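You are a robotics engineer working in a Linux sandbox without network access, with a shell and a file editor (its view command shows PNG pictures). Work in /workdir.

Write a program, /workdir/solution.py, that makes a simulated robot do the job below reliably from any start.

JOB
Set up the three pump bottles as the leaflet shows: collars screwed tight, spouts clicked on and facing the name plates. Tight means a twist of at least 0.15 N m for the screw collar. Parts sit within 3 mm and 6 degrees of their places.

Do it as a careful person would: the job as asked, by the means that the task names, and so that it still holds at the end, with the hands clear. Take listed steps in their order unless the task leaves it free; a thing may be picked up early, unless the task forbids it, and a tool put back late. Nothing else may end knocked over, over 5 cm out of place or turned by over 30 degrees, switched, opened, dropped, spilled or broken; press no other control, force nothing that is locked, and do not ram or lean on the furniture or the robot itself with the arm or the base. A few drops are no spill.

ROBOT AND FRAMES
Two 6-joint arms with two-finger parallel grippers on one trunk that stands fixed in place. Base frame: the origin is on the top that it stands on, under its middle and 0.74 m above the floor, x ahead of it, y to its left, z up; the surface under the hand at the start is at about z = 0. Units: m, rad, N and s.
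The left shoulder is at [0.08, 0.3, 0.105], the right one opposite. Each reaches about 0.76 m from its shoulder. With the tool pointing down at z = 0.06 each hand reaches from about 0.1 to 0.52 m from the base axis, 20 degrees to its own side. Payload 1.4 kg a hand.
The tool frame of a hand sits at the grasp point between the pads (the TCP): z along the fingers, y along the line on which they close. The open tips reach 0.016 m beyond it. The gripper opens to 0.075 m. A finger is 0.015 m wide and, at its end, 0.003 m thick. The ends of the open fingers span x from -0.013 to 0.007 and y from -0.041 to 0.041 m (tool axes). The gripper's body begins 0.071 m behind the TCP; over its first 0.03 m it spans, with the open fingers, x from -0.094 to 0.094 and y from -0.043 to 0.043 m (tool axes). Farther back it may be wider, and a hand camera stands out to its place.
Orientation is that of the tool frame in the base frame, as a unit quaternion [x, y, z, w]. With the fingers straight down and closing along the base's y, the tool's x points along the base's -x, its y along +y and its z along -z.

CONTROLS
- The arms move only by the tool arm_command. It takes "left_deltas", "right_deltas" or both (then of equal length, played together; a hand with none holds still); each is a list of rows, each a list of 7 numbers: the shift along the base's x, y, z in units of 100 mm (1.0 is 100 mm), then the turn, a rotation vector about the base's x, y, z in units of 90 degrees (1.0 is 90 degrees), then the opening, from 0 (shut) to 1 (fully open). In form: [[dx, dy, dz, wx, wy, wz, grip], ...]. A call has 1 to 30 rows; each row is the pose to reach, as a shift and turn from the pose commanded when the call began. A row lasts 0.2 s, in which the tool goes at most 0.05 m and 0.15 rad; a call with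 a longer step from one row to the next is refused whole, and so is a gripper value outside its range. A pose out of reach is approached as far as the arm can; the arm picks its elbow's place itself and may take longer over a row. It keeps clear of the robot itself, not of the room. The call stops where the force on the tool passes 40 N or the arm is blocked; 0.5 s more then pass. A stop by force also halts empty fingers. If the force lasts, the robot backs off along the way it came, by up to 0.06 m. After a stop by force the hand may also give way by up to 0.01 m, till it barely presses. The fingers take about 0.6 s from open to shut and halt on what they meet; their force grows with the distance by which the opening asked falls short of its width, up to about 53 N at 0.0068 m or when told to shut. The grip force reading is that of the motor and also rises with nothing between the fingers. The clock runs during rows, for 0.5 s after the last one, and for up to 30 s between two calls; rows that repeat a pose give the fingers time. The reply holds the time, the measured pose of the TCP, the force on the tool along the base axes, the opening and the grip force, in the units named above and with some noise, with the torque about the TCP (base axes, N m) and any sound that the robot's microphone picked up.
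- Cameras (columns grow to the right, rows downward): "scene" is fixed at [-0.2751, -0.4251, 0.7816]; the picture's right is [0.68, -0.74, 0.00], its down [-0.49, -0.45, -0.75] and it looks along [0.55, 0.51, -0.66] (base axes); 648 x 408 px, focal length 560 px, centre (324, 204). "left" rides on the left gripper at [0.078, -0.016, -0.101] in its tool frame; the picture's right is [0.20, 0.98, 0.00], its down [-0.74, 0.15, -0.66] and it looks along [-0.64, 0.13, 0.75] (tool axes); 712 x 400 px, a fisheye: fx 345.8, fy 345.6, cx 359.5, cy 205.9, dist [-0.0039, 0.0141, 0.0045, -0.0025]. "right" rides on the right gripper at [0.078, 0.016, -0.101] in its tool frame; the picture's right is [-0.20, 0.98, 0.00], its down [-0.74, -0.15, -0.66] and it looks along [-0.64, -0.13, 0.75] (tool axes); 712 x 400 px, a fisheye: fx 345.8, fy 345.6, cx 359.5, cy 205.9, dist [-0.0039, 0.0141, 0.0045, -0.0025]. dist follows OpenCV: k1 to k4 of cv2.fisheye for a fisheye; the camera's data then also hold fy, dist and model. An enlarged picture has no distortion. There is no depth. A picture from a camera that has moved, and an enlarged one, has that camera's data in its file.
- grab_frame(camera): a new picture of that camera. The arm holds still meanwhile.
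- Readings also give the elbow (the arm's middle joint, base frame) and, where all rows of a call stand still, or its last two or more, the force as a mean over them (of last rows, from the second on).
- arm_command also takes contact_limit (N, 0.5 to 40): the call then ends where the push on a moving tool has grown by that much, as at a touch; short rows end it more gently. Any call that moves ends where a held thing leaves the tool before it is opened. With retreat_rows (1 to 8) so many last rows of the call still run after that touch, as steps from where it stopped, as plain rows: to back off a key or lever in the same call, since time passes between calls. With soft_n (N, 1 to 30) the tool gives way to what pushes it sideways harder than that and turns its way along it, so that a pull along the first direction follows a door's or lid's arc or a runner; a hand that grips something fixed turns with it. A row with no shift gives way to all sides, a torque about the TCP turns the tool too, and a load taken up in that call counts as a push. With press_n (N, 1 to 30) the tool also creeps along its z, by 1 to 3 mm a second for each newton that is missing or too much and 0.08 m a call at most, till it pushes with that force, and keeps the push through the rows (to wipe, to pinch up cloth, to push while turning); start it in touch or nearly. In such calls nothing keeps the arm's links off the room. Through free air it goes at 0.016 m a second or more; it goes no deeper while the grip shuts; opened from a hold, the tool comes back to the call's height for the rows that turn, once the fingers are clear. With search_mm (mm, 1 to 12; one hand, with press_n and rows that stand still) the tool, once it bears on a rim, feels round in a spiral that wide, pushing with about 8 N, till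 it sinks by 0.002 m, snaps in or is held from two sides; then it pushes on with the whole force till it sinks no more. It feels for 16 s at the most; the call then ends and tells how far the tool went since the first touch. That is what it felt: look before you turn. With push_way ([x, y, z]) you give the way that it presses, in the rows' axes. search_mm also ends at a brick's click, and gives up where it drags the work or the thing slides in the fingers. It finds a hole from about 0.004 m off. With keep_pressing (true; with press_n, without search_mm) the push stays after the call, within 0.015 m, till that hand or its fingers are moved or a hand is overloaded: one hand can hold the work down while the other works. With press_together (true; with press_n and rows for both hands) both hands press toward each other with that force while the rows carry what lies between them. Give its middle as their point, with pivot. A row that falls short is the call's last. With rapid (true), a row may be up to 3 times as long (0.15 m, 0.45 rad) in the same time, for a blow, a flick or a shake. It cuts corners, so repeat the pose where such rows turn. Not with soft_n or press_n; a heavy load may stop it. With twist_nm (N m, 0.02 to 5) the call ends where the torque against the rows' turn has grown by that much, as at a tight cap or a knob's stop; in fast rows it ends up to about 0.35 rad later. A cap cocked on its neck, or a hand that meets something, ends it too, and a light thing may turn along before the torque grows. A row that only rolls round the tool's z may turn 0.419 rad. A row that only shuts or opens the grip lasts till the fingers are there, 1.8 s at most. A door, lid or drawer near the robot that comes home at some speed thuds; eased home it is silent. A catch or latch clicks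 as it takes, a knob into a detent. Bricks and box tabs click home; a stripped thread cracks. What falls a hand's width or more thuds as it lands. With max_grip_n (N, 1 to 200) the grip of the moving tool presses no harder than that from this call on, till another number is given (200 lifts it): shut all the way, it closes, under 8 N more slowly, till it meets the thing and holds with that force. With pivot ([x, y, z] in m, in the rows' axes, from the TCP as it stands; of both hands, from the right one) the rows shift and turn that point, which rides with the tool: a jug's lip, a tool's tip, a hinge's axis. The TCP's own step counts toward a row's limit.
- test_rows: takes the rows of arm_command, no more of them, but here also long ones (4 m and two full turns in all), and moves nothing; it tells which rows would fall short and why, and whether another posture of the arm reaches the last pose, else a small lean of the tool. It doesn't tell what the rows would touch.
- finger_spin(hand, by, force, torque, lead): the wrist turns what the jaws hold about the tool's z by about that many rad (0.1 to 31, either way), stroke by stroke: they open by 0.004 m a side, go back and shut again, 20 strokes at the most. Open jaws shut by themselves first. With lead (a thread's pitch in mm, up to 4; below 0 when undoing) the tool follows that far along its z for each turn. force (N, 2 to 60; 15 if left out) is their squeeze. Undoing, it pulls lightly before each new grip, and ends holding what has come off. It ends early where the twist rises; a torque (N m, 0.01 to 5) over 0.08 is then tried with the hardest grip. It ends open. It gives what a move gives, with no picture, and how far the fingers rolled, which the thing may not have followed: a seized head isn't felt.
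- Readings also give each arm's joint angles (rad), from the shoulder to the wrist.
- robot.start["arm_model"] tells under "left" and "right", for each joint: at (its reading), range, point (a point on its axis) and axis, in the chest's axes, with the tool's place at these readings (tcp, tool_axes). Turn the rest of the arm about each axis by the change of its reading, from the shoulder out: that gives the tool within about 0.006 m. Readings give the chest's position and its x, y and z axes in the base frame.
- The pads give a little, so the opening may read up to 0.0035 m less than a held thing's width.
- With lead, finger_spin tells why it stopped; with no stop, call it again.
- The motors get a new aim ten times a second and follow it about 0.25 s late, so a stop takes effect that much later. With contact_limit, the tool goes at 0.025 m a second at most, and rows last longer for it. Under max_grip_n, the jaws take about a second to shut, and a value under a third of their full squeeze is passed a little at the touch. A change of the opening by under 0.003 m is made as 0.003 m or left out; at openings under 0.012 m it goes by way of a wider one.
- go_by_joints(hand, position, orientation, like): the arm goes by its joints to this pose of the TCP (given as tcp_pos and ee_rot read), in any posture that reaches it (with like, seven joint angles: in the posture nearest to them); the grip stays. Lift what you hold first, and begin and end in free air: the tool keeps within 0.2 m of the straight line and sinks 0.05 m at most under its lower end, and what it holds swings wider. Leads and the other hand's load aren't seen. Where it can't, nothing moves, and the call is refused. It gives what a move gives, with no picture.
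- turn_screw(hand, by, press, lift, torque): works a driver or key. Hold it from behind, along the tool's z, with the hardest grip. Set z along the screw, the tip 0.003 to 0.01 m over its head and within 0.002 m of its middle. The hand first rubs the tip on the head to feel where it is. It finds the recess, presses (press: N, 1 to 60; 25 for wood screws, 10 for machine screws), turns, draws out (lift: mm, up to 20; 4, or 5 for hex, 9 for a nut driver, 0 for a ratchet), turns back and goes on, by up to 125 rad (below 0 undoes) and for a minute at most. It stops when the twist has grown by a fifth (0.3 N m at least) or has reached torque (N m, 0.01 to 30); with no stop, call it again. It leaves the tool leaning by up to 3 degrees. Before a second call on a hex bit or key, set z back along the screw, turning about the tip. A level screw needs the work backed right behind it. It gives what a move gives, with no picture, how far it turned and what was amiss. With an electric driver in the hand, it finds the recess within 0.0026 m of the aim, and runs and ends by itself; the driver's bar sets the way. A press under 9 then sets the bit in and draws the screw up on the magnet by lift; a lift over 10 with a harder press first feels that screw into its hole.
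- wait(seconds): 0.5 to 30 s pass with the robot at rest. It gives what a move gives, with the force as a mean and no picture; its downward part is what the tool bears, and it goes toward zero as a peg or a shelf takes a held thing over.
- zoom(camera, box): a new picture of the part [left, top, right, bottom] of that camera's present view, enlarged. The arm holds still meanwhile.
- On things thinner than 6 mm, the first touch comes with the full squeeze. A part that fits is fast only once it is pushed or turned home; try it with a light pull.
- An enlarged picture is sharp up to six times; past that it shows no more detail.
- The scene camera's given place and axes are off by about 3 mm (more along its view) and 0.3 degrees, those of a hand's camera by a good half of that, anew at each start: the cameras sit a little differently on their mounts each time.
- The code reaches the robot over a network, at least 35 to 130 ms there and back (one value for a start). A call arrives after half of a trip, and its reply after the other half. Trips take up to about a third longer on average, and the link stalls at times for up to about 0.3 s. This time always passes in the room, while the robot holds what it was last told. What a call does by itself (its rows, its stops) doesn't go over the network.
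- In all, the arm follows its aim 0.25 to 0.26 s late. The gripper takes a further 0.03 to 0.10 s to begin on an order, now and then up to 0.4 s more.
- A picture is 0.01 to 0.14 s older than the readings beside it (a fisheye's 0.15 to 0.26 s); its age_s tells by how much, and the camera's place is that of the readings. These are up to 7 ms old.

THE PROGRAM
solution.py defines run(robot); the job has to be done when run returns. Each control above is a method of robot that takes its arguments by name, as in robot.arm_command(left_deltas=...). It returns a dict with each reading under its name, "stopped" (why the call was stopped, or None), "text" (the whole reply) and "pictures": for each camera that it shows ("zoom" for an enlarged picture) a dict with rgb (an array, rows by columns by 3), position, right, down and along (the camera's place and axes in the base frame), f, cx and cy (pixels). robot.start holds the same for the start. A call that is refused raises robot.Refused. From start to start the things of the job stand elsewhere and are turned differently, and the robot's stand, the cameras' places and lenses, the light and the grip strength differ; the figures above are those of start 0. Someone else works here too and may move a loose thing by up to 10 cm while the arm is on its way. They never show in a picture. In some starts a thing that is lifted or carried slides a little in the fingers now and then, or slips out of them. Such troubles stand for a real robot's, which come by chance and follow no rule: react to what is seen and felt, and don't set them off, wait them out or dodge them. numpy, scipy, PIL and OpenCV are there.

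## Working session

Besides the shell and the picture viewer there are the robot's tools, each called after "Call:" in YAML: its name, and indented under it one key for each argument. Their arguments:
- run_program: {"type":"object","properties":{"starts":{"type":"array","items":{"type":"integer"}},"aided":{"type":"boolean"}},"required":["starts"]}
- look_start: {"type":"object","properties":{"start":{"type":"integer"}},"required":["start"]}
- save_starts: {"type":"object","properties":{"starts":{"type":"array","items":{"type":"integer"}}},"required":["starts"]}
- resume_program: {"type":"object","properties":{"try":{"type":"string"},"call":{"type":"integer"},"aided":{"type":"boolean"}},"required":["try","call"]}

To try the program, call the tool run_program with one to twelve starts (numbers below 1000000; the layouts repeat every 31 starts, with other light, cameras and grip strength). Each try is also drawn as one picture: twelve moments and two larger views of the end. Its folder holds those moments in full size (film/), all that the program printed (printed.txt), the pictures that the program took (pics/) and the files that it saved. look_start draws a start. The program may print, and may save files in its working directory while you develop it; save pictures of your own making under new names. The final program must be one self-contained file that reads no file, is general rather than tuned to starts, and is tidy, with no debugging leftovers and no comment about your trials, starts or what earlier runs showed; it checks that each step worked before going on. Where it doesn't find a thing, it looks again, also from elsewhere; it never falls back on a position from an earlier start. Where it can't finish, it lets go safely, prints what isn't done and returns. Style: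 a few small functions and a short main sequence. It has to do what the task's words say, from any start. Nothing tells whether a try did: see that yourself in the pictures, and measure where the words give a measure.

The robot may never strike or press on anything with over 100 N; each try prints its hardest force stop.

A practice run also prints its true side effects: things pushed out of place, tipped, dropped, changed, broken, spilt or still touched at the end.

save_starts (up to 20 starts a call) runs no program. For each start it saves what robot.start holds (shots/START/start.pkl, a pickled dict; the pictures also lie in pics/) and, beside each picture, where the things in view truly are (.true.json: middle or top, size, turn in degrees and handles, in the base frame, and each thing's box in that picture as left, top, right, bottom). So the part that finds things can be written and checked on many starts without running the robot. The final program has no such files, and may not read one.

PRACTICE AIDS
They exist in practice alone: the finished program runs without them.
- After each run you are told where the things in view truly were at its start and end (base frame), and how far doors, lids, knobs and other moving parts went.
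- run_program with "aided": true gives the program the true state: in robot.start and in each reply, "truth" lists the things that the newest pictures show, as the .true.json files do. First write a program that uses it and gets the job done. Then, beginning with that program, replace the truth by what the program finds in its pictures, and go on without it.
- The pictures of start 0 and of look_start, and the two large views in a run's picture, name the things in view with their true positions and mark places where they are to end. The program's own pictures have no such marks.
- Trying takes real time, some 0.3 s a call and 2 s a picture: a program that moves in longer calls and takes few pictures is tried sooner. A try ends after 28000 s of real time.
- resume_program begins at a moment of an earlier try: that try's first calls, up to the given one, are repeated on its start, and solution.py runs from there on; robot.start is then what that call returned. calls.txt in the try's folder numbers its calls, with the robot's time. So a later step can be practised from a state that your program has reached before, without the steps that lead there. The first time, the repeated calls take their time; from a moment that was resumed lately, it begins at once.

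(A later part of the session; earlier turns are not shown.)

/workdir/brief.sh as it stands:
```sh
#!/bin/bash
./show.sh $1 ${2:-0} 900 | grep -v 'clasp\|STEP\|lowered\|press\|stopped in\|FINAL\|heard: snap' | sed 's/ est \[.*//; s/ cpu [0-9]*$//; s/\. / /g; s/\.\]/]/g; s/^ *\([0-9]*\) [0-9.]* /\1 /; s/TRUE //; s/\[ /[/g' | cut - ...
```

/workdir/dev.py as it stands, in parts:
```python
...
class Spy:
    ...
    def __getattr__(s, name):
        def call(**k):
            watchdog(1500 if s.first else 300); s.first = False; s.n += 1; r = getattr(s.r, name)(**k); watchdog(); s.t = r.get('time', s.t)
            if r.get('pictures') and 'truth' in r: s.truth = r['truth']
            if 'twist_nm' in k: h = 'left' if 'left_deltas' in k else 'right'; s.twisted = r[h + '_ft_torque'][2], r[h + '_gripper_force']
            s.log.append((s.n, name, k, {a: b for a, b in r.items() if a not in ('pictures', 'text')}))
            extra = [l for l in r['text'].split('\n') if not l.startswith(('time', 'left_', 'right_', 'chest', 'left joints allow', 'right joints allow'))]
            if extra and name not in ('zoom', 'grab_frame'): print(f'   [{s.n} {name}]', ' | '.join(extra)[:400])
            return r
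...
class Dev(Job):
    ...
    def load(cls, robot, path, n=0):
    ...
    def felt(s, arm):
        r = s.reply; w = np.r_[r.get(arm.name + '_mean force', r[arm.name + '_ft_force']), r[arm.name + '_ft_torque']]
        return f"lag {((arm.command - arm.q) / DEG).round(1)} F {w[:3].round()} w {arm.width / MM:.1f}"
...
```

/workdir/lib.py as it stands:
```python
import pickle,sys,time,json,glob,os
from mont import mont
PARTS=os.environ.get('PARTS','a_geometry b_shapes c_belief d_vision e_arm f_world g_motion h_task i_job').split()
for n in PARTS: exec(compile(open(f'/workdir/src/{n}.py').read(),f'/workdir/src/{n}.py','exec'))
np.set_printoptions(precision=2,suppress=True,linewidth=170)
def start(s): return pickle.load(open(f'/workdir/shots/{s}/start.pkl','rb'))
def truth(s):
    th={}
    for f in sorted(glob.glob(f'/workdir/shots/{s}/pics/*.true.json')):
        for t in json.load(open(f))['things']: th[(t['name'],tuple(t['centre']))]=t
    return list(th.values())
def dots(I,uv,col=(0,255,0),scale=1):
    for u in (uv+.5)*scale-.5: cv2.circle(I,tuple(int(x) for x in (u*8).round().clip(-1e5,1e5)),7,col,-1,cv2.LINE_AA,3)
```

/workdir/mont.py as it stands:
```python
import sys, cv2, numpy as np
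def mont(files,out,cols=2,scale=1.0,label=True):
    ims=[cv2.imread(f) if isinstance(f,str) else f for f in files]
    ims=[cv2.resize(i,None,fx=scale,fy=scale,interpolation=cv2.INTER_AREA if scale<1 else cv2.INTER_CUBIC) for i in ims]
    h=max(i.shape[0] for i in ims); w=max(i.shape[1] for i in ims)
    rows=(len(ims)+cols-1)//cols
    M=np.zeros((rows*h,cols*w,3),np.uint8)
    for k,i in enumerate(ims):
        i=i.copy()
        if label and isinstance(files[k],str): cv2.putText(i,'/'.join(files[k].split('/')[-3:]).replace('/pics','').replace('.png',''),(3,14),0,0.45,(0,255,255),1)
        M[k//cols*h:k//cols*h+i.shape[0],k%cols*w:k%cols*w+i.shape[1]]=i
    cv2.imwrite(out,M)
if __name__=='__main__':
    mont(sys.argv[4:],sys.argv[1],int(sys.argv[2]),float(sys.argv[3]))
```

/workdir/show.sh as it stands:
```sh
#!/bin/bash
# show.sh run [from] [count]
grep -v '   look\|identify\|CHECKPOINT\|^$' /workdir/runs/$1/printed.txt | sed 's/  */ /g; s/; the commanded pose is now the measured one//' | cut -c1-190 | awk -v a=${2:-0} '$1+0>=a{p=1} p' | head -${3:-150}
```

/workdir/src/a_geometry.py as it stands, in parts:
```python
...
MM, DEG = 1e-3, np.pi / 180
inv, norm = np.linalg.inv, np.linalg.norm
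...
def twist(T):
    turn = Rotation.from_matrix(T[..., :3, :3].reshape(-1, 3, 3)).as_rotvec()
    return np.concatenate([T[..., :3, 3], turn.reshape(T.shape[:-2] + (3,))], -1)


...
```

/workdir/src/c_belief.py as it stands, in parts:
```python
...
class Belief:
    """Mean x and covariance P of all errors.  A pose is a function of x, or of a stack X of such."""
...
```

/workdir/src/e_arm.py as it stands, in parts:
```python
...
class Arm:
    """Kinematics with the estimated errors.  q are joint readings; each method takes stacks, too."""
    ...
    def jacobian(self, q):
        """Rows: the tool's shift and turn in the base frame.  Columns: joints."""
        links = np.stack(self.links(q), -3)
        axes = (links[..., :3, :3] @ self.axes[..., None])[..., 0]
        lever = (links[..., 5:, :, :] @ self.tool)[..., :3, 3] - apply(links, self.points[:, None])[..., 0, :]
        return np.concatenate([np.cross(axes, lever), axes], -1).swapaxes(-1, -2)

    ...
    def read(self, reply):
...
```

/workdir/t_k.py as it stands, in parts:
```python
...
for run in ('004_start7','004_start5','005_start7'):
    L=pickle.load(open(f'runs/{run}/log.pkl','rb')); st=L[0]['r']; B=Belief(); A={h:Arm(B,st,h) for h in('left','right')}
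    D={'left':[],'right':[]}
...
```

```bash
cd /workdir; sed -i "s/grep -v 'clasp/grep -v 'ODD pump spout\\\\|clasp/" brief.sh; ./brief.sh 030_start0 0 | cut -c1-170 | head -90
```

```text
36 PICK bottle [225 105 -0] left tilt 10
59 lined [0 0] [0.2 -0.9 3.3 -0.1 -0.2 0.5] | [356 135 89] foot 37 yaw -180 tilt 1
61 entered [1 1.3 -5.8 1.7 -0.8 0.5] | [355 135 80] foot 27 yaw -180 tilt 2
67 SITS bottle [0.5 0.8 -0.1 -0.4 -0 -0.3] | [353 136 60] foot 8 yaw 180 tilt 0
67 PICK bottle [248 -184 -0] right tilt 20
85 lined [0 0] [0 -0.7 6 0.2 0.2 0.4] | [354 61 92] foot 40 yaw 1 tilt 0
88 entered [0.5 1 -12.1 2 -1.1 0.5] | [355 61 74] foot 20 yaw 1 tilt 2
94 SITS bottle [0.8 0.4 0.2 -0.2 0.1 0.7] | [353 61 60] foot 8 yaw 1 tilt 0
94 PICK bottle [455 -67 -0] right tilt 20
113 lined [0 0] [0.1 0.1 5.1 0 0 0.5] | [354 -15 91] foot 39 yaw 1 tilt 1
115 entered [-0.9 0.1 -6.4 1 1.5 0.6] | [355 -14 79] foot 26 yaw 2 tilt 2
121 SITS bottle [-0.4 0.1 -0.2 -0.2 -0.1 -0.8] | [353 -15 60] foot 8 yaw 1 tilt 0
121 PICK pump [259 331 11] left tilt 30
142 lined [0 0] [0.2 -1.1 5 -0.4 0.1 0.2] | [353 135 178] foot 115 yaw 45 tilt 1
144 entered [-0.1 -0.2 -7.4 -0.8 2.7 0.3] | [356 135 165] foot 103 yaw 45 tilt 3
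152 SITS pump [-1.4 -0.5 0.2 0 0.2 0.1] | [353 137 86] foot 24 yaw 44 tilt 0
152 PICK pump [320 316 10] left tilt 30
168 SLID pump [1.8 0.2 -0.3 -0.5 4.2 -0.4] | [350 60 186] foot 124 yaw 30 tilt 0
180 lined [0 0] [0.1 0.2 5.2 0.5 -2.6 -0.7] | [351 63 179] foot 117 yaw 33 tilt 3
182 entered [0.2 0.3 -6.1 -0.2 -0.9 -0.9] | [353 62 168] foot 106 yaw 33 tilt 1
191 SITS pump [0.5 -0.2 -0.1 -0 0.1 -0 ] | [353 60 86] foot 24 yaw 34 tilt 0
191 PICK pump [379 301 10] left tilt 30
211 lined [0 0] [1.2 -0.3 2.8 -0.1 -0 0.3] | [354 -16 176] foot 114 yaw 45 tilt 0
214 entered [2.8 0.2 -9.4 -0.1 1.5 0.4] | [356 -18 164] foot 102 yaw 45 tilt 1
221 SITS pump [-1.5 -0.1 0.4 0 0.1 0 ] | [353 -15 86] foot 24 yaw 45 tilt 0
221 PICK collar [51 164 -0] left tilt 20
 [225 arm_command] left hand out of reach, approached as far as the arm can: row 5 (row 5: the arm would meet the robot's body; short by 0.013 m and 0
 [227 arm_command] left hand out of reach, approached as far as the arm can: row 1 (row 1: the arm would meet the robot's body; short by 0.013 m and 0
 [228 arm_command] left hand out of reach, approached as far as the arm can: row 1 (row 1: the arm would meet the robot's body; short by 0.013 m and 0
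 [229 arm_command] left hand out of reach, approached as far as the arm can: row 1 (row 1: the arm would meet the robot's body; short by 0.013 m and 0
 [230 arm_command] left hand out of reach, approached as far as the arm can: row 1 (row 1: the arm would meet the robot's body; short by 0.012 m and 0
 [231 arm_command] left hand out of reach, approached as far as the arm can: row 1 (row 1: the arm would meet the robot's body; short by 0.012 m and 0
 [232 arm_command] left hand out of reach, approached as far as the arm can: row 1 (row 1: the arm would meet the robot's body; short by 0.014 m and 0
 [234 arm_command] left hand out of reach, approached as far as the arm can: row 1 (row 1: the arm would meet the robot's body; short by 0.012 m and 0
 [235 arm_command] left hand out of reach, approached as far as the arm can: row 1 (row 1: the arm would meet the robot's body; short by 0.013 m and 0
 [236 arm_command] left hand out of reach, approached as far as the arm can: row 1 (row 1: the arm would meet the robot's body; short by 0.012 m and 0
 [237 arm_command] left hand out of reach, approached as far as the arm can: row 1 (row 1: the arm would meet the robot's body; short by 0.012 m and 0
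 [238 arm_command] left hand out of reach, approached as far as the arm can: row 1 (row 1: the arm would meet the robot's body; short by 0.012 m and 0
 [239 arm_command] left hand out of reach, approached as far as the arm can: row 1 (row 1: the arm would meet the robot's body; short by 0.012 m and 0
 [241 arm_command] left hand out of reach, approached as far as the arm can: row 1 (row 1: the arm would meet the robot's body; short by 0.013 m and 0
 [242 arm_command] left hand out of reach, approached as far as the arm can: row 1 (row 1: the arm would meet the robot's body; short by 0.012 m and 0
 [243 arm_command] left hand out of reach, approached as far as the arm can: row 1 (row 1: the arm would meet the robot's body; short by 0.012 m and 0
 [244 arm_command] left hand out of reach, approached as far as the arm can: row 1 (row 1: the arm would meet the robot's body; short by 0.012 m and 0
 [245 arm_command] left hand out of reach, approached as far as the arm can: row 1 (row 1: the arm would meet the robot's body; short by 0.012 m and 0
 [246 arm_command] left hand out of reach, approached as far as the arm can: row 1 (row 1: the arm would meet the robot's body; short by 0.012 m and 0
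Trouble: no hold on the collar
249 PICK collar [51 164 0] left tilt 15
 [253 arm_command] left hand out of reach, approached as far as the arm can: row 16 (row 16: the arm would meet the robot's body; short by 0.008 m and
 [256 arm_command] left hand out of reach, approached as far as the arm can: row 1 (row 1: the arm would meet the robot's body; short by 0.008 m and 0
 [258 arm_command] left hand out of reach, approached as far as the arm can: row 1 (row 1: the arm would meet the robot's body; short by 0.018 m and 0
 [259 arm_command] left hand out of reach, approached as far as the arm can: row 1 (row 1: the arm would meet the robot's body; short by 0.017 m and 0
 [260 arm_command] left hand out of reach, approached as far as the arm can: row 1 (row 1: the arm would meet the robot's body; short by 0.019 m and 0
 [261 arm_command] left hand out of reach, approached as far as the arm can: row 1 (row 1: the arm would meet the robot's body; short by 0.018 m and 0
 [262 arm_command] left hand out of reach, approached as far as the arm can: row 1 (row 1: the arm would meet the robot's body; short by 0.018 m and 0
 [263 arm_command] left hand out of reach, approached as far as the arm can: row 1 (row 1: the arm would meet the robot's body; short by 0.019 m and 0
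 [265 arm_command] left hand out of reach, approached as far as the arm can: row 1 (row 1: the arm would meet the robot's body; short by 0.018 m and 0
 [266 arm_command] left hand out of reach, approached as far as the arm can: row 1 (row 1: the arm would meet the robot's body; short by 0.018 m and 0
 [267 arm_command] left hand out of reach, approached as far as the arm can: row 1 (row 1: the arm would meet the robot's body; short by 0.017 m and 0
 [268 arm_command] left hand out of reach, approached as far as the arm can: row 1 (row 1: the arm would meet the robot's body; short by 0.018 m and 0
 [269 arm_command] left hand out of reach, approached as far as the arm can: row 1 (row 1: the arm would meet the robot's body; short by 0.017 m and 0
 [270 arm_command] left hand out of reach, approached as far as the arm can: row 1 (row 1: the arm would meet the robot's body; short by 0.017 m and 0
 [272 arm_command] left hand out of reach, approached as far as the arm can: row 1 (row 1: the arm would meet the robot's body; short by 0.017 m and 0
 [273 arm_command] left hand out of reach, approached as far as the arm can: row 1 (row 1: the arm would meet the robot's body; short by 0.019 m and 0
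 [274 arm_command] left hand out of reach, approached as far as the arm can: row 1 (row 1: the arm would meet the robot's body; short by 0.019 m and 0
 [275 arm_command] left hand out of reach, approached as far as the arm can: row 1 (row 1: the arm would meet the robot's body; short by 0.018 m and 0
 [276 arm_command] left hand out of reach, approached as far as the arm can: row 1 (row 1: the arm would meet the robot's body; short by 0.018 m and 0
 [277 arm_command] left hand out of reach, approached as far as the arm can: row 1 (row 1: the arm would meet the robot's body; short by 0.018 m and 0
Trouble: no hold on the collar
280 PICK collar [51 164 0] left tilt 20
 [287 arm_command] left hand out of reach, approached as far as the arm can: row 5 (row 5: the arm would meet the robot's body; short by 0.01 m and 0.
 [289 arm_command] left hand out of reach, approached as far as the arm can: row 1 (row 1: the arm would meet the robot's body; short by 0.013 m and 0
 [290 arm_command] left hand out of reach, approached as far as the arm can: row 1 (row 1: the arm would meet the robot's body; short by 0.011 m and 0
 [291 arm_command] left hand out of reach, approached as far as the arm can: row 1 (row 1: the arm would meet the robot's body; short by 0.013 m and 0
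 [292 arm_command] left hand out of reach, approached as far as the arm can: row 1 (row 1: the arm would meet the robot's body; short by 0.012 m and 0
 [293 arm_command] left hand out of reach, approached as far as the arm can: row 1 (row 1: the arm would meet the robot's body; short by 0.013 m and 0
 [294 arm_command] left hand out of reach, approached as far as the arm can: row 1 (row 1: the arm would meet the robot's body; short by 0.012 m and 0
 [296 arm_command] left hand out of reach, approached as far as the arm can: row 1 (row 1: the arm would meet the robot's body; short by 0.012 m and 0
 [297 arm_command] left hand out of reach, approached as far as the arm can: row 1 (row 1: the arm would meet the robot's body; short by 0.012 m and 0
 [298 arm_command] left hand out of reach, approached as far as the arm can: row 1 (row 1: the arm would meet the robot's body; short by 0.012 m and 0
 [299 arm_command] left hand out of reach, approached as far as the arm can: row 1 (row 1: the arm would meet the robot's body; short by 0.012 m and 0
 [300 arm_command] left hand out of reach, approached as far as the arm can: row 1 (row 1: the arm would meet the robot's body; short by 0.012 m and 0
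 [301 arm_command] left hand out of reach, approached as far as the arm can: row 1 (row 1: the arm would meet the robot's body; short by 0.011 m and 0
 [303 arm_command] left hand out of reach, approached as far as the arm can: row 1 (row 1: the arm would meet the robot's body; short by 0.012 m and 0
 [304 arm_command] left hand out of reach, approached as far as the arm can: row 1 (row 1: the arm would meet the robot's body; short by 0.011 m and 0
 [305 arm_command] left hand out of reach, approached as far as the arm can: row 1 (row 1: the arm would meet the robot's body; short by 0.012 m and 0
 [306 arm_command] left hand out of reach, approached as far as the arm can: row 1 (row 1: the arm would meet the robot's body; short by 0.011 m and 0
 [307 arm_command] left hand out of reach, approached as far as the arm can: row 1 (row 1: the arm would meet the robot's body; short by 0.012 m and 0
 [308 arm_command] left hand out of reach, approached as far as the arm can: row 1 (row 1: the arm would meet the robot's body; short by 0.012 m and 0
Trouble: no hold on the collar
312 PICK collar [51 164 0] left tilt 20
```

```bash
cd /workdir; sed -i "s/ODD pump spout/ODD pump spout\\\\|stops so far/" brief.sh; ./brief.sh 030_start1 0 | cut -c1-170 | head -110
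```

```text
47 PICK bottle [92 69 -0] right tilt 10
62 SLID bottle [-0.1 0.4 -8.7 1.8 -0.8 0.3] | [356 -114 86] foot 34 yaw -90 tilt 1
69 lined [0 0] [-0 0.1 3.2 -0.5 0.3 -0 ] | [355 -115 89] foot 36 yaw -90 tilt 1
71 entered [0.3 -1.5 -6.4 -1.9 -0.4 -0.1] | [355 -115 79] foot 26 yaw -90 tilt 3
77 SITS bottle [0.8 -0.3 0.3 0.3 0 0.5] | [354 -116 60] foot 8 yaw -90 tilt 0
77 PICK bottle [357 -271 -0] right tilt 20
94 lined [0 0] [-0.2 -0.2 3.5 0.5 -0.1 -0.6] | [355 35 89] foot 36 yaw 0 tilt 1
96 entered [-0.7 1.8 -7.4 2.1 0.6 -0.7] | [355 35 78] foot 25 yaw 0 tilt 2
102 SITS bottle [-0.5 0.8 -0.3 -0.2 0.1 -0.1] | [354 34 60] foot 8 yaw 1 tilt 0
102 PICK bottle [455 -111 -0] right tilt 10
119 lined [0 0] [0.1 -0.6 4.9 -0.2 -0 0.5] | [355 -39 91] foot 38 yaw -89 tilt 1
121 entered [-1.2 0.6 -7.8 1.2 1.4 0.7] | [355 -39 78] foot 25 yaw -89 tilt 3
126 SITS bottle [-0.3 1.1 0.4 -0.2 -0.5 -0.2] | [353 -40 60] foot 8 yaw -90 tilt 0
126 PICK pump [311 207 10] left tilt 30
142 lined [0 0] [1 -0.2 5.5 0.1 -0 -0.1] | [354 35 180] foot 117 yaw 75 tilt 0
144 entered [2.2 1.1 -9.2 1.1 1.8 -0.1] | [357 34 165] foot 102 yaw 75 tilt 2
146 SLID pump [0.1 0 -0.1 2.3 3.2 0.7] | [353 36 125] foot 63 yaw 75 tilt 0
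151 SITS pump [2.6 -2.9 -2.2 -0.2 0.6 0.9] | [353 35 86] foot 24 yaw 75 tilt 0
151 PICK pump [373 210 10] left tilt 30
168 lined [0 0] [1.4 -0.6 5.6 -0.1 0 0.1] | [353 -40 180] foot 117 yaw 44 tilt 0
170 entered [1.3 0.4 -7 0.1 1.8 0.1] | [355 -41 167] foot 105 yaw 44 tilt 1
177 SITS pump [0.3 -0.4 -0 0.1 0.1 0.1] | [352 -40 86] foot 24 yaw 44 tilt 0
177 PICK pump [435 214 10] left tilt 42
196 lined [0 0] [0.6 0.7 2.8 -0.3 0.3 0.5] | [354 -115 182] foot 119 yaw 31 tilt 2
198 entered [0.6 0.6 -6.6 -0.5 1.3 0.8] | [355 -116 173] foot 110 yaw 31 tilt 1
207 SITS pump [-0.4 0.3 -0.5 0.1 -0.2 -0 ] | [355 -116 86] foot 24 yaw 30 tilt 0
207 PICK collar [204 204 -0] left tilt 20
224 lined [0 0] [-0.1 -1.3 5 -0.2 -0.1 -2.2] | [354 34 145] foot 137 yaw 47 tilt 0
226 entered [-0 -1 -7.6 0.3 2.6 -0.3] | [354 33 133] foot 124 yaw 47 tilt 2
233 lined [0 0] [0.5 -0.2 4.7 -0.5 0.2 3.8] | [355 34 127] foot 118 yaw 49 tilt 1
236 entered [0.6 0.1 -6.8 -0.2 1.8 4.5] | [355 34 115] foot 107 yaw 50 tilt 1
239 SITS collar [-0.3 -0 -0.2 -0.1 0.2 -0.1] | [354 34 115] foot 107 yaw 50 tilt 0
249 stroke l 13 False Tz/grip (0.08, 42.2) gap 5.1 | [354 34 115] foot 107 yaw 50 tilt 0
257 stroke l 13 False Tz/grip (0.11, 42.8) gap 4.2 | [354 35 114] foot 106 yaw -70 tilt 0
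263 stroke l 13 False Tz/grip (0.1, 42.2) gap 3.2 | [354 35 113] foot 105 yaw 170 tilt 0
271 stroke l 13 False Tz/grip (0.09, 41.9) gap 2.2 | [354 35 112] foot 104 yaw 50 tilt 0
282 stroke l 13 False Tz/grip (0.09, 41.9) gap 1.1 | [354 35 111] foot 103 yaw -70 tilt 0
289 stroke l 10 False Tz/grip (0.11, 41.7) gap 0.4 | [354 35 110] foot 102 yaw 169 tilt 0
296 stroke l 6 True Tz/grip (-0.08, 41.3) gap 0.0 | [354 35 109] foot 101 yaw 80 tilt 0
306 stroke l 4 False Tz/grip (0.65, 40.2) gap -0.2 | [354 35 109] foot 100 yaw 38 tilt 0
316 stroke l 6 False Tz/grip (0.28, 38.6) gap 0.1 | [357 33 109] foot 100 yaw 26 tilt 0
328 stroke l 6 False Tz/grip (0.69, 40.2) gap 0.2 | [358 33 109] foot 100 yaw 22 tilt 0
346 stroke l 6 False Tz/grip (0.78, 39.8) gap 0.3 | [362 28 109] foot 100 yaw 2 tilt 0
354 stroke l 6 False Tz/grip (0.74, 37.4) gap 0.2 | [363 28 109] foot 100 yaw -4 tilt 0
369 stroke l 6 True Tz/grip (-0.01, 38.2) gap 0.2 | [363 27 109] foot 100 yaw -6 tilt 0
377 stroke l 4 False Tz/grip (0.69, 41.9) gap 0.2 | [363 26 109] foot 100 yaw -10 tilt 0
389 stroke l 6 False Tz/grip (0.42, 37.4) gap 0.3 | [363 25 109] foot 100 yaw -12 tilt 0
398 stroke l 6 False Tz/grip (0.3, 39.3) gap 0.3 | [363 25 109] foot 100 yaw -15 tilt 0
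406 stroke l 6 False Tz/grip (0.22, 38.2) gap 0.3 | [363 24 109] foot 100 yaw -17 tilt 0
Trouble: the collar does not get tight
406 RECOVER ['tighten:1395', 'screw:1316']
 ODD white pump [257 -82 86] foot 24 yaw -13 tilt 0 off 105
 ODD cream square bottle [309 -27 60] foot 8 yaw -135 tilt 0 off 49
 ODD white pump [310 -28 86] foot 24 yaw 1 tilt 0 off 47
 ODD red square bottle [256 -81 60] foot 8 yaw -136 tilt 0 off 106
 ODD screw collar [176 -82 8] foot 0 yaw -75 tilt 0 off 38
 ODD bottle caddy [300 -18 17] foot 0 yaw -136 tilt 0 off 49
420 stroke l 6 False Tz/grip (0.67, 41.2) gap -0.3 | [364 23 109] foot 100 yaw -21 tilt 0
427 stroke l 6 True Tz/grip (-0.1, 38.5) gap -0.2 | [363 21 109] foot 100 yaw -26 tilt 0
437 stroke l 4 True Tz/grip (-0.1, 42.0) gap -0.0 | [363 21 109] foot 100 yaw -26 tilt 0
439 PICK collar [209 -100 -0] right tilt 20
Trouble: the collar is not where it was
444 RECOVER ['install:1354', 'move:1261', 'pick:1454', 'pick:1169', 'approach:1151', 'inspect:1145']
 ODD white pump [230 -48 88] foot 25 yaw -25 tilt 5 off 125
 ODD cream square bottle [296 -17 60] foot 8 yaw -150 tilt 0 off 65
 ODD white pump [297 -18 86] foot 24 yaw -14 tilt 0 off 63
 ODD red square bottle [230 -50 62] foot 8 yaw -151 tilt 5 off 126
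 ODD screw collar [176 -82 8] foot 0 yaw -75 tilt 0 off 38
 ODD bottle caddy [289 -5 17] foot 0 yaw -151 tilt 0 off 65
452 PICK collar [177 -82 0] right tilt 10
456 RECOVER ['install:1354', 'move:1261', 'pick:1454', 'pick:1169', 'approach:1153', 'glide:926', 'drive:917', 'send:904']
 ODD white pump [235 -52 89] foot 26 yaw -26 tilt 14 off 120
 ODD cream square bottle [296 -17 60] foot 8 yaw -150 tilt 0 off 65
 ODD white pump [297 -18 86] foot 24 yaw -14 tilt 0 off 63
 ODD red square bottle [234 -52 62] foot 8 yaw -151 tilt 6 off 122
 ODD bottle caddy [289 -5 17] foot 0 yaw -151 tilt 0 off 65
458 PICK collar [177 -82 0] right tilt 20
Trouble: no hold on the collar
 ODD blue square bottle [351 15 60] foot 8 yaw -89 tilt 0 off 17
 ODD white pump [202 12 86] foot 24 yaw -49 tilt 1 off 160
 ODD cream square bottle [277 13 60] foot 8 yaw -176 tilt 0 off 85
 ODD white pump [277 12 86] foot 24 yaw -41 tilt 0 off 86
 ODD red square bottle [201 11 60] foot 8 yaw -178 tilt 1 off 161
 ODD white pump [351 15 86] foot 24 yaw -19 tilt 0 off 17
 ODD bottle caddy [276 27 17] foot 0 yaw -178 tilt 0 off 96
489 PICK collar [167 -84 -2] right tilt 20
Trouble: the tray is not where it was
523 RECOVER ['install:1354', 'move:1263', 'carry:1204', 'inspect:1145']
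 ODD blue square bottle [352 15 60] foot 8 yaw -90 tilt 0 off 16
 ODD white pump [203 15 86] foot 24 yaw -52 tilt 0 off 159
 ODD cream square bottle [277 14 60] foot 8 yaw -177 tilt 0 off 85
 ODD white pump [277 13 86] foot 24 yaw -41 tilt 0 off 85
 ODD red square bottle [203 13 60] foot 8 yaw -179 tilt 0 off 159
 ODD white pump [351 15 86] foot 24 yaw -20 tilt 0 off 17
Trouble: found no tray
560 RECOVER ['install:1346', 'search:1102']
 ODD screw collar [234 -138 109] foot 100 yaw -91 tilt 0 off 254
Trouble: found no tray
Traceback (most recent call last):
 File "solution.py", line 1526, in run
 w.assemble(things)
 ~~~~~~~~~~^^^^^^^^
 File "solution.py", line 1399, in assemble
 colour = self.insist(self.install, things)
 File "solution.py", line 1483, in insist
 File "solution.py", line 1391, in insist
 raise last
 File "solution.py", line 1387, in insist
 return step(*arguments)
```

```bash
cd /workdir; cat > t_tw.py <<'E'
from lib import *
def strokes(run):
    L = pickle.load(open(f'runs/{run}/log.pkl', 'rb')); st = pickle.load(open(glob.glob(f'runs/{run}/ck_*.pkl')[0], 'rb'))['start']
    arms = {n: Arm(Belief(), st, n) for n in ('left', 'right')}
    prev = None
    for i, (n, name, k, r) in enumerate(L):
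        if 'twist_nm' in k:
            h = 'left' if 'left_deltas' in k else 'right'; a = arms[h]
            def tau(r):
                a.read(r); w = np.r_[r[h + '_ft_force'], r[h + '_ft_torque']]; return a.jacobian(a.q).T @ w, w, a.read_pose
            t0, w0, T0 = tau(prev); t1, w1, T1 = tau(r)
            tr = next((e[3]['truth'] for e in L[i:] if e[1] in ('zoom', 'grab_frame')), [])
            def near(s):
                c = [t for t in tr if s in t['name']]
                return min(c, key=lambda t: norm(np.array(t['centre']) - T1[:3, 3])) if c else {'yaw': np.nan}
            c, b, t = near('collar'), near('square'), near('caddy')
            print(n, h[0], f"tilt {np.arccos(-T1[2,2])/DEG:.0f} cmd {k[h+'_deltas'][-1][5]*90:4.0f} got {twist(T1 @ inv(T0))[5]/DEG:4.0f}", 'STOP' if r['stopped'] else '    ', 'tau', t1.round(2), 'F', w1[:3].round(), f"Tz {w0[5]:.2f}>{w1[5]:.2f} rel {(c['yaw'] - b['yaw']) % 360:.0f} bottle {b['yaw']} tray {t['yaw']}".replace('.0 ', ' '))
        if name == 'arm_command': prev = r
for run in sys.argv[1:]: print(run); strokes(run)
E
python3 t_tw.py 030_start1 030_start2 030_start3 | sed 's/  */ /g'
```

```text
030_start1
246 l tilt 38 cmd -120 got -120 tau [ 0.93 -0.44 1.65 1.77 -0.19 0.34] F [-8. 3. 1.] Tz 0.02>0.08 rel 291 bottle -1 tray -90.0
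254 l tilt 37 cmd -119 got -119 tau [ 1.27 -0.57 1.7 1.91 -0.35 0.41] F [-8. 3. 1.] Tz 0.06>0.11 rel 172 bottle -2 tray -90.0
260 l tilt 37 cmd -120 got -120 tau [ 1.13 -0.03 1.85 1.64 -0.28 0.32] F [-8. 2. -1.] Tz -0.03>0.10 rel 52 bottle -2 tray -90.0
269 l tilt 37 cmd -120 got -120 tau [ 1.33 -0.05 1.91 1.73 -0.32 0.34] F [-8. 2. -0.] Tz -0.02>0.09 rel 292 bottle -2 tray -90.0
279 l tilt 38 cmd -120 got -120 tau [ 1.06 -0.26 1.72 1.71 -0.28 0.35] F [-8. 3. 0.] Tz -0.02>0.09 rel 171 bottle -2 tray -90.0
286 l tilt 36 cmd -91 got -90 tau [ 0.98 -0.26 1.75 1.57 -0.38 0.28] F [-7. 3. 0.] Tz -0.01>0.11 rel 82 bottle -2 tray -90.0
294 l tilt 34 cmd -51 got -43 STOP tau [-0.27 0.25 0.44 0.22 0.14 -0.14] F [ 0. 1. -1.] Tz -0.02>-0.08 rel 40 bottle -2 tray -90.0
303 l tilt 34 cmd -30 got -27 tau [ 0.33 -0.11 -1.64 -1.25 -0.07 0.71] F [ 3. -6. 1.] Tz -0.05>0.65 rel 37 bottle -11 tray -99.0
313 l tilt 36 cmd -55 got -53 tau [ 0.66 -0.99 -2.95 -1.92 -0.24 0.37] F [ 4. -7. 3.] Tz -0.07>0.28 rel 35 bottle -13 tray -101.0
325 l tilt 36 cmd -53 got -49 tau [ 0.16 -0.53 -2.47 -1.75 0.14 0.61] F [ 4. -7. 2.] Tz -0.07>0.69 rel 34 bottle -32 tray -121.0
343 l tilt 35 cmd -50 got -45 tau [ 0.2 -1.16 -2.93 -1.82 0.11 0.72] F [ 4. -7. 4.] Tz -0.02>0.78 rel 33 bottle -37 tray -125.0
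351 l tilt 35 cmd -52 got -49 tau [ 0.51 -0.82 -2.42 -1.57 -0.01 0.7 ] F [ 3. -7. 3.] Tz -0.01>0.74 rel 32 bottle -38 tray -126.0
367 l tilt 36 cmd -54 got -49 STOP tau [ 0.11 -0.55 -0.66 -0.27 0.03 -0.06] F [ 0. -1. 2.] Tz -0.12>-0.01 rel 32 bottle -42 tray -129.0
374 l tilt 34 cmd -31 got -28 tau [ 0.8 -1.03 -3.03 -1.95 -0.09 0.73] F [ 4. -8. 3.] Tz 0.11>0.69 rel 32 bottle -44 tray -132.0
386 l tilt 36 cmd -50 got -48 tau [ 0.39 -0.68 -2.72 -1.91 -0.06 0.4 ] F [ 5. -7. 2.] Tz -0.05>0.42 rel 31 bottle -46 tray -133.0
395 l tilt 36 cmd -49 got -48 tau [ 0.33 -0.63 -2.97 -2.17 -0.09 0.3 ] F [ 6. -7. 2.] Tz 0.03>0.30 rel 31 bottle -48 tray -136.0
403 l tilt 37 cmd -49 got -49 tau [ 0.27 -0.45 -2.9 -2.21 -0.06 0.21] F [ 6. -7. 2.] Tz 0.05>0.22 rel 31 bottle -52 tray -141.0
417 l tilt 30 cmd -49 got -46 tau [ 0.39 -0.68 -2. -1.32 -0.02 0.69] F [ 2. -6. 2.] Tz 0.02>0.67 rel 30 bottle -56 tray -145.0
425 l tilt 27 cmd -50 got -12 STOP tau [-0.31 0.42 1.49 1.19 0.08 -0.27] F [-3. 4. -1.] Tz 0.03>-0.10 rel 30 bottle -56 tray -145.0
435 l tilt 26 cmd -32 got -2 STOP tau [-0.83 1.56 3.24 2.15 0.19 -0.42] F [-5. 7. -4.] Tz -0.03>-0.10 rel 30 bottle -55 tray -145.0
030_start2
247 l tilt 24 cmd -120 got -120 tau [ 0.84 -0.35 2.07 2.23 -0.27 0.43] F [-9. 5. 0.] Tz 0.00>0.10 rel 135 bottle 179 tray -90.0
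259 l tilt 24 cmd -120 got -120 tau [ 0.92 -0.12 2.06 2.1 -0.13 0.44] F [-8. 4. -0.] Tz -0.03>0.15 rel 16 bottle 178 tray -90.0
271 l tilt 24 cmd -119 got -119 tau [ 0.55 -0.29 0.94 1.1 -0.13 0.26] F [-5. 2. 0.] Tz 0.03>0.10 rel 257 bottle 178 tray -90.0
282 l tilt 24 cmd -120 got -120 tau [ 0.94 -0.22 1.86 2.06 -0.25 0.46] F [-8. 4. 0.] Tz -0.02>0.12 rel 138 bottle 178 tray -90.0
292 l tilt 23 cmd -119 got -119 tau [ 0.75 -0.53 1.92 2.24 -0.05 0.42] F [-8. 5. 1.] Tz 0.00>0.12 rel 18 bottle 178 tray -90.0
300 l tilt 23 cmd -90 got -90 tau [ 0.64 -0.49 1.49 1.72 -0.12 0.25] F [-7. 4. 1.] Tz 0.02>0.12 rel 288 bottle 178 tray -90.0
313 l tilt 22 cmd -50 got -46 tau [-0.14 -1.59 -3.44 -2.14 0.17 0.75] F [ 6. -7. 5.] Tz 0.05>0.67 rel 244 bottle 178 tray -90.0
321 l tilt 23 cmd -50 got -47 tau [ 0.02 -1. -2.65 -1.82 0.11 0.59] F [ 5. -6. 3.] Tz -0.01>0.52 rel 242 bottle 168 tray -100.0
333 l tilt 19 cmd -52 got -1 STOP tau [-0.06 0.22 0.46 0.33 0.06 -0.1 ] F [-1. 1. -1.] Tz 0.07>-0.04 rel 241 bottle 168 tray -100.0
341 l tilt 19 cmd -31 got -1 STOP tau [-0.1 1.05 1.87 1.21 0.1 -0.28] F [-3. 3. -3.] Tz 0.01>-0.08 rel 241 bottle 168 tray -100.0
030_start3
255 r tilt 10 cmd -171 got -170 tau [ 0.15 -1.07 -2.67 -1.65 -0.33 0.21] F [6. 2. 4.] Tz 0.02>0.10 rel 269 bottle -1 tray -90.0
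261 r tilt 9 cmd -173 got -171 tau [ 0.18 -0.85 -2.68 -1.95 -0.37 0.28] F [7. 2. 3.] Tz -0.03>0.08 rel 99 bottle -2 tray -90.0
267 r tilt 10 cmd -172 got -171 tau [ 0.51 -0.81 -1.89 -1.23 -0.37 0.15] F [4. 3. 3.] Tz -0.02>0.08 rel 289 bottle -2 tray -90.0
275 r tilt 11 cmd -170 got -169 tau [ 0.27 -0.74 -1.73 -1.07 -0.37 0.08] F [4. 2. 3.] Tz -0.07>0.14 rel 120 bottle -1 tray -90.0
283 r tilt 12 cmd -54 got -45 STOP tau [ 0.42 -0.35 -0.06 0.24 -0.3 0.18] F [-2. 1. 1.] Tz -0.08>-0.09 rel 74 bottle -1 tray -90.0
295 r tilt 11 cmd -33 got -8 STOP tau [ 0.15 -0.07 -0.12 -0.05 -0.13 0.06] F [0. 1. 0.] Tz -0.03>-0.05 rel 71 bottle -2 tray -90.0
344 r tilt 10 cmd -162 got -160 tau [ 0.47 -1.09 -2.8 -1.88 -0.41 0.25] F [6. 5. 4.] Tz -0.03>0.10 rel 158 bottle -2 tray -90.0
352 r tilt 10 cmd -162 got -160 tau [ 0.73 -1.45 -3.08 -1.84 -0.6 0.26] F [5. 5. 5.] Tz -0.07>0.10 rel 358 bottle -2 tray -90.0
360 r tilt 11 cmd -162 got -161 tau [ 0.65 -1.12 -2.92 -1.86 -0.36 0.22] F [6. 5. 4.] Tz -0.04>0.12 rel 197 bottle -2 tray -90.0
368 r tilt 10 cmd -162 got -160 tau [ 0.26 -1.03 -3. -2.03 -0.31 0.28] F [7. 4. 4.] Tz -0.02>0.10 rel 38 bottle -2 tray -90.0
374 r tilt 13 cmd -83 got -80 tau [ 0.35 -1.14 -2.43 -1.37 -0.28 -0.07] F [5. 3. 4.] Tz -0.03>0.14 rel 318 bottle -2 tray -90.0
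380 r tilt 13 cmd -102 got -11 STOP tau [ 0.18 -0.04 -0.18 -0.2 -0.05 0.08] F [ 0. 1. -0.] Tz -0.08>-0.11 rel 310 bottle -1 tray -90.0
385 r tilt 13 cmd -32 got -15 STOP tau [ 0.3 0.36 0.38 0.08 -0.16 0.14] F [-1. 1. -1.] Tz -0.05>-0.11 rel 310 bottle -2 tray -90.0
429 r tilt 20 cmd -129 got -129 tau [-0.35 -0.06 1.43 1.44 0.07 -0.33] F [-4. -5. -0.] Tz 0.04>0.10 rel 59 bottle 178 tray -90.0
436 r tilt 20 cmd -132 got -132 tau [-0.78 -0.44 0.51 0.78 0.2 -0.22] F [-1. -4. 1.] Tz -0.08>0.10 rel 287 bottle 178 tray -90.0
442 r tilt 20 cmd -130 got -129 tau [-0.36 -0.51 1.43 1.66 0.04 -0.35] F [-5. -6. 1.] Tz -0.01>0.10 rel 156 bottle 178 tray -90.0
448 r tilt 19 cmd -131 got -131 tau [-0.77 0.23 1.96 1.73 0.13 -0.41] F [-4. -6. -1.] Tz -0.04>0.14 rel 26 bottle 178 tray -90.0
456 r tilt 19 cmd -129 got -129 tau [-0.56 -0.03 1.46 1.43 0.09 -0.33] F [-3. -5. -0.] Tz 0.06>0.10 rel 256 bottle 178 tray -90.0
462 r tilt 22 cmd -91 got -77 STOP tau [ 0.2 -0.26 -0.35 -0.17 -0.1 0.12] F [-0. 1. 1.] Tz -0.05>-0.08 rel 176 bottle -179 tray -90.0
488 r tilt 23 cmd -31 got -28 tau [-0.07 -1.08 -3.06 -2.1 -0.01 -0.75] F [8. 4. 4.] Tz -0.10>0.57 rel 174 bottle 178 tray -90.0
503 r tilt 24 cmd -51 got -49 tau [-0.7 -1.09 -3.16 -2.17 0.22 -0.5 ] F [8. 4. 4.] Tz -0.06>0.39 rel 174 bottle 178 tray -90.0
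513 r tilt 24 cmd -51 got -48 tau [-0.59 -1.47 -3.28 -2.02 0.13 -0.53] F [8. 3. 5.] Tz 0.01>0.45 rel 174 bottle 178 tray -90.0
525 r tilt 23 cmd -51 got -49 tau [-0.57 -1.41 -2.73 -1.56 0.16 -0.48] F [6. 2. 5.] Tz -0.03>0.40 rel 173 bottle 178 tray -90.0
542 r tilt 23 cmd -51 got -48 tau [-0.73 -1.8 -3.67 -2.14 0.15 -0.54] F [8. 3. 6.] Tz -0.04>0.46 rel 173 bottle 178 tray -90.0
557 r tilt 24 cmd -51 got -48 tau [-0.14 -1.23 -2.97 -1.89 -0.02 -0.47] F [7. 4. 4.] Tz -0.04>0.43 rel 173 bottle 178 tray -90.0
574 r tilt 24 cmd -51 got -48 tau [-0.54 -1.04 -2.14 -1.25 0.08 -0.41] F [5. 1. 4.] Tz -0.04>0.38 rel 173 bottle 178 tray -90.0
586 r tilt 23 cmd -51 got -49 tau [-0.58 -1.3 -2.91 -1.81 0.16 -0.47] F [7. 3. 4.] Tz -0.01>0.38 rel 172 bottle 178 tray -90.0
599 r tilt 23 cmd -51 got -49 tau [-0.67 -1.37 -3.53 -2.29 0.21 -0.46] F [9. 4. 5.] Tz -0.04>0.35 rel 172 bottle 178 tray -90.0
614 r tilt 23 cmd -51 got -49 tau [-0.45 -1.42 -3.18 -1.98 0.09 -0.45] F [7. 3. 5.] Tz -0.05>0.38 rel 172 bottle 178 tray -90.0
628 r tilt 24 cmd -52 got -49 tau [-0.76 -1.28 -3.44 -2.35 0.21 -0.41] F [9. 4. 4.] Tz -0.04>0.30 rel 172 bottle 178 tray -90.0
643 r tilt 13 cmd -61 got -58 tau [ 0.49 -1.95 -1.1 0.35 -0.17 -0.36] F [-1. -1. 6.] Tz 0.01>0.40 rel 171 bottle 178 tray -90.0
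656 r tilt 13 cmd -51 got -33 STOP tau [-0.15 -0.06 -0.03 -0.03 0.07 0.07] F [ 0. -0. 0.] Tz 0.11>-0.09 rel 171 bottle 177 tray -92.0
672 r tilt 12 cmd -32 got -30 tau [ 0.89 -2.88 -2.85 -0.74 -0.29 -0.18] F [1. 4. 9.] Tz -0.06>0.18 rel 171 bottle 175 tray -92.0
682 r tilt 13 cmd -53 got -49 tau [ 0.5 -1.71 -3.53 -2.22 -0.27 -0.47] F [7. 6. 6.] Tz -0.02>0.41 rel 171 bottle 175 tray -92.0
694 r tilt 12 cmd -52 got -48 tau [ 0.81 -1.68 -1. 0.32 -0.38 -0.3 ] F [-1. 0. 5.] Tz -0.08>0.40 rel 170 bottle 175 tray -92.0
705 r tilt 12 cmd -52 got -6 STOP tau [ 0.14 -0.28 -0.1 0.03 -0.12 0.1 ] F [-1. 0. 0.] Tz -0.05>-0.08 rel 170 bottle 176 tray -92.0
713 r tilt 12 cmd -31 got -7 STOP tau [-0.07 -0.2 0.09 0.15 0.01 0.13] F [-1. -1. 0.] Tz -0.07>-0.11 rel 170 bottle 176 tray -92.0
```

```bash
cd /workdir; ./brief.sh 030_start2 0 | cut -c1-150 | grep -v 'stroke\|ODD' | head -100
```

```text
38 PICK bottle [100 -109 -0] left tilt 10
57 lined [0 0] [0.9 -0.9 3.9 0.1 0.2 -0 ] | [355 33 90] foot 37 yaw 180 tilt 1
59 entered [-0.9 1.2 -8.7 1.4 1.3 -0 ] | [354 34 77] foot 24 yaw 180 tilt 2
65 SITS bottle [-0.7 1 0.1 -0.4 -0 -0.4] | [353 35 60] foot 8 yaw 180 tilt 0
65 PICK bottle [325 -196 -0] right tilt 10
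83 lined [0 0] [0.5 -0.7 3.3 -0.4 0.3 0.1] | [355 -115 89] foot 36 yaw 0 tilt 1
85 entered [-1.8 -0.5 -6.6 -1.2 1.8 0.4] | [355 -115 78] foot 25 yaw 1 tilt 2
90 SITS bottle [-1 -0.7 -0 -0.3 -0 -0.7] | [353 -115 60] foot 8 yaw 0 tilt 0
90 PICK bottle [456 -284 -0] right tilt 20
107 lined [0 0] [0.9 -1.3 4.5 -0.1 0.1 0.1] | [355 -39 90] foot 38 yaw -89 tilt 1
109 entered [-1.3 0 -7.6 1.2 1.8 0.3] | [355 -39 78] foot 25 yaw -89 tilt 2
115 SITS bottle [-0.6 0.9 0.3 0.1 -0.4 0.5] | [353 -40 60] foot 8 yaw -90 tilt 0
115 PICK pump [343 214 10] left tilt 30
137 lined [0 0] [-0.2 -0.9 3.7 0.2 0.2 0 ] | [352 35 177] foot 115 yaw 59 tilt 0
139 entered [-1.5 -0.9 -5.5 0.4 1.9 0 ] | [353 34 168] foot 106 yaw 59 tilt 1
148 SITS pump [-1.3 0.1 0.8 0.1 0.3 -0.1] | [354 35 86] foot 24 yaw 59 tilt 0
148 PICK pump [405 215 10] left tilt 30
165 lined [0 0] [0.2 -1.1 6.1 -0 -0.1 -0 ] | [352 -40 180] foot 118 yaw 75 tilt 0
167 entered [-0.2 -1.8 -9.4 1 1.8 -0.3] | [353 -43 164] foot 102 yaw 75 tilt 2
174 SITS pump [-0.1 -0.5 0.2 -0.1 0.1 -0.1] | [353 -40 86] foot 24 yaw 76 tilt 0
174 PICK pump [467 216 10] left tilt 42
198 lined [0 0] [1.1 -0.1 5.2 0.1 -0.4 0.4] | [353 -116 180] foot 117 yaw 15 tilt 2
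200 entered [0.8 0.2 -9.8 -0.7 1.6 0.5] | [354 -118 165] foot 103 yaw 15 tilt 0
207 SITS pump [0.9 0.5 -0 -0.1 0.1 0 ] | [354 -115 86] foot 24 yaw 15 tilt 0
207 PICK collar [268 134 -0] left tilt 20
222 lined [0 0] [-0.4 -0.4 4.8 -0.1 0 -0.2] | [355 35 146] foot 137 yaw 75 tilt 0
224 entered [-1.2 -0.5 -8.3 1.8 0.3 -0.3] | [355 34 133] foot 124 yaw 75 tilt 2
232 lined [0 0] [0.1 -0.1 3.1 0.3 0.4 -1 ] | [355 35 125] foot 117 yaw 74 tilt 0
234 entered [-0.4 0.3 -7.1 1.4 0.5 -0.8] | [355 35 115] foot 107 yaw 74 tilt 1
237 SITS collar [-0.4 0.5 -0.1 0.2 0.2 0.1] | [354 36 115] foot 107 yaw 74 tilt 0
345 PICK collar [170 -62 -0] right tilt 20
367 lined [0 0] [-0 -0.5 3 -0.7 -0.2 0.4] | [356 -117 144] foot 135 yaw 68 tilt 0
369 entered [1.2 -0.6 -7.5 -1.4 1.9 0.6] | [357 -117 133] foot 124 yaw 68 tilt 2
375 lined [0 0] [0.1 0 4.7 -0.4 -0.5 -0.5] | [356 -117 126] foot 118 yaw 66 tilt 1
378 SLID collar [-0.4 -0.2 0.4 -7.6 7 0.7] | [358 -113 121] foot 109 yaw 69 tilt 10
383 SLID collar [-6.2 -1 31.7 -1.6 8.1 0.6] | [355 -116 127] foot 118 yaw 69 tilt 1
390 entered [5 6.1 13 2.1 -2.6 4 ] | [372 -108 106] foot 96 yaw 75 tilt 5
Trouble: the collar has slipped
390 RECOVER ['install:1354', 'move:1265', 'enter:1461', 'enter:1222', 'line_up:1459', 'line_up:1214', 'check_hold:1184']
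393 SLID collar [11.4 2.5 -30 -6.4 2.3 -0.6] | [370 -106 148] foot 138 yaw 76 tilt 4
401 lined [0 0] [-0 0 3 -0.9 -0.2 0.5] | [355 -41 145] foot 136 yaw 113 tilt 1
409 lined [0 0] [0.5 -0.3 2.6 -0.6 0.2 -0.1] | [355 -41 144] foot 135 yaw 113 tilt 1
418 lined [3 0] [-1.2 -1.9 3.8 -0.4 -0.7 -1 ] | [355 -44 145] foot 137 yaw 112 tilt 1
428 lined [-3 0] [1.8 3.3 4.2 0.6 -0.5 -0.1] | [354 -38 146] foot 137 yaw 113 tilt 1
430 entered [2.5 3.4 -7 1 1.2 0.1] | [354 -37 134] foot 126 yaw 113 tilt 1
438 entered [0.2 0.3 3.2 -0.6 0 0.3] | [354 -41 126] foot 117 yaw 114 tilt 1
Trouble: the collar has slipped
438 RECOVER ['install:1354', 'move:1265', 'enter:1461', 'enter:1222', 'line_up:1459', 'line_up:1214', 'check_hold:1184']
446 lined [0 0] [-0.9 0.4 2.3 -0.1 0.3 -0 ] | [354 -42 144] foot 135 yaw 128 tilt 1
452 lined [0 0] [-0.9 0.1 2.4 -0 0.3 0.4] | [354 -42 144] foot 136 yaw 128 tilt 1
460 lined [3 0] [-3.3 -1.5 2.9 -0.5 0 0.3] | [354 -45 145] foot 136 yaw 128 tilt 1
470 lined [-3 0] [2.6 1.8 3.3 0.2 -0.5 0.1] | [354 -39 145] foot 137 yaw 128 tilt 0
478 lined [0 3] [1.9 -2.2 4.7 -1.3 -0.5 0.5] | [357 -41 146] foot 138 yaw 129 tilt 2
489 lined [0 -3] [-1.9 2.2 4.1 -0.9 -0.5 1.1] | [351 -42 146] foot 137 yaw 129 tilt 1
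500 lined [6 0] [-4.8 -4.6 2.9 -0.7 0.1 0.1] | [356 -48 145] foot 136 yaw 128 tilt 1
509 lined [-6 0] [4.9 3.1 4.7 -1.1 -0.8 0.6] | [354 -36 146] foot 137 yaw 129 tilt 2
518 lined [3 3] [-0.7 -4.2 3.9 -0.7 -0.1 -0.2] | [357 -45 145] foot 137 yaw 128 tilt 1
528 lined [-3 -3] [1.2 5.3 4.1 -0.7 -0.3 0.3] | [351 -38 146] foot 137 yaw 128 tilt 1
530 entered [1.5 5.6 -7.6 0.3 1.3 0 ] | [351 -37 134] foot 125 yaw 128 tilt 1
537 lined [0 0] [-0.1 0.1 3.6 -1.2 -0.6 1.2] | [354 -42 127] foot 118 yaw 129 tilt 1
547 lined [0 0] [-0.2 -0 5.8 -2 -0.3 1.8] | [354 -41 129] foot 120 yaw 130 tilt 2
558 lined [1 0] [-1 -1.1 4.6 -0.9 0.8 -1.1] | [355 -43 127] foot 119 yaw 128 tilt 1
567 lined [-1 0] [0.8 1 5.7 -0.1 -1 1.7] | [354 -41 128] foot 119 yaw 131 tilt 2
570 SLID collar [-2.4 -0.2 -2.8 -11.2 3.7 -0.7] | [352 -38 123] foot 114 yaw 131 tilt 1
580 lined [0 1] [0.6 -0.4 4.6 -0.8 0.7 -0.2] | [355 -41 130] foot 119 yaw 128 tilt 10
583 entered [0.5 2.5 -2.7 1.1 1.9 -0.4] | [353 -40 123] foot 111 yaw 128 tilt 12
Trouble: the collar has slipped
583 RECOVER ['install:1354', 'move:1265', 'enter:1461', 'enter:1226', 'check_hold:1184']
586 SLID collar [0.1 -0 -0.5 5 4.4 1.3] | [350 -41 165] foot 153 yaw 128 tilt 11
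588 SLID collar [-0.5 -0.2 3.6 5.5 -7.8 -1.1] | [353 -43 179] foot 167 yaw 129 tilt 10
592 lined [0 0] [-1.4 0.7 2.8 -0.1 0.3 0.4] | [353 -42 144] foot 136 yaw 129 tilt 0
600 lined [0 0] [0.2 -1.2 3.5 -0.6 -0.3 0.4] | [355 -42 145] foot 136 yaw 129 tilt 1
609 lined [3 0] [-1.3 -0.9 4.8 -0.2 -0.3 -0.2] | [355 -43 146] foot 138 yaw 128 tilt 1
619 lined [-3 0] [2.9 1.7 3.6 -0.9 -0.8 -0.4] | [354 -38 145] foot 136 yaw 128 tilt 1
627 lined [0 3] [2.2 -2.2 2.6 -1 -0.2 0.5] | [358 -41 144] foot 135 yaw 129 tilt 1
638 lined [0 -3] [-1.8 2.1 5.2 -0.5 -0.9 0.4] | [352 -42 146] foot 138 yaw 129 tilt 1
647 lined [6 0] [-4.7 -3.4 5.3 -1 0.2 -0 ] | [355 -47 147] foot 138 yaw 128 tilt 1
658 lined [-6 0] [4.1 4.6 2.2 -0.5 -0.1 0.9] | [353 -35 144] foot 135 yaw 129 tilt 1
668 lined [3 3] [-1.5 -3.9 3.6 -0.2 -0.4 -0.7] | [357 -45 145] foot 136 yaw 128 tilt 1
676 lined [-3 -3] [0.6 4.7 3.9 -0.1 0.1 0.8] | [351 -38 146] foot 137 yaw 129 tilt 0
678 entered [1.6 5.8 -7.6 1.1 1.8 0.8] | [351 -37 134] foot 125 yaw 129 tilt 2
683 lined [0 0] [0.2 0 4.1 -0.8 -0.8 1.5] | [354 -41 127] foot 118 yaw 130 tilt 1
693 lined [0 0] [0.1 0.5 3.9 -0.6 0.9 -1.1] | [354 -42 127] foot 118 yaw 127 tilt 1
696 SLID collar [1.8 -2.7 -2.4 -2.5 8 0.4] | [352 -39 123] foot 114 yaw 127 tilt 2
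699 SLID collar [-0 0.1 -0.4 0.4 0.6 6.8] | [349 -40 128] foot 117 yaw 129 tilt 8
701 lined [1 0] [-1.1 -0.9 3.6 -0.6 0.8 6.8] | [352 -44 129] foot 118 yaw 128 tilt 8
710 lined [-1 0] [1 1 4.7 -0.1 0.4 1.1] | [351 -40 130] foot 119 yaw 123 tilt 10
713 SLID collar [0.3 0.3 0.9 -3.7 -3 -0.2] | [352 -39 124] foot 113 yaw 123 tilt 9
718 SLID collar [0 -0.4 -0.3 0.1 -0.1 7.6] | [349 -44 129] foot 118 yaw 121 tilt 7
721 lined [0 1] [0.2 -0.3 5.3 -1.3 -0.8 6.4] | [349 -43 129] foot 118 yaw 122 tilt 8
724 entered [1.6 1.1 -4 0.3 0.1 6.9] | [348 -41 120] foot 109 yaw 122 tilt 8
Trouble: the collar has slipped
724 RECOVER ['install:1354', 'move:1265', 'enter:1461', 'enter:1226', 'check_hold:1184']
729 SLID collar [0.7 2.9 -0.4 1 0.8 0.6] | [346 -41 171] foot 160 yaw 130 tilt 9
730 SLID collar [-4.4 2 2.6 3.8 -8.2 1.1] | [346 -42 171] foot 160 yaw 130 tilt 9
733 lined [0 0] [1.3 -0.1 3.2 -0.1 -0.2 -1.2] | [355 -40 145] foot 136 yaw 128 tilt 0
743 lined [0 0] [-0.7 -0.6 4.2 -0.9 0.2 0.4] | [355 -42 146] foot 137 yaw 129 tilt 1
752 lined [3 0] [-3.1 -0.9 3.2 -0.2 -0.1 1 ] | [355 -45 145] foot 137 yaw 129 tilt 1
761 lined [-3 0] [3.6 0.6 4.3 -0.5 -0.8 1.4] | [355 -38 146] foot 137 yaw 129 tilt 1
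770 lined [0 3] [1.2 -2.8 3.8 -0.7 0.2 -0.4] | [358 -41 145] foot 137 yaw 128 tilt 1
```

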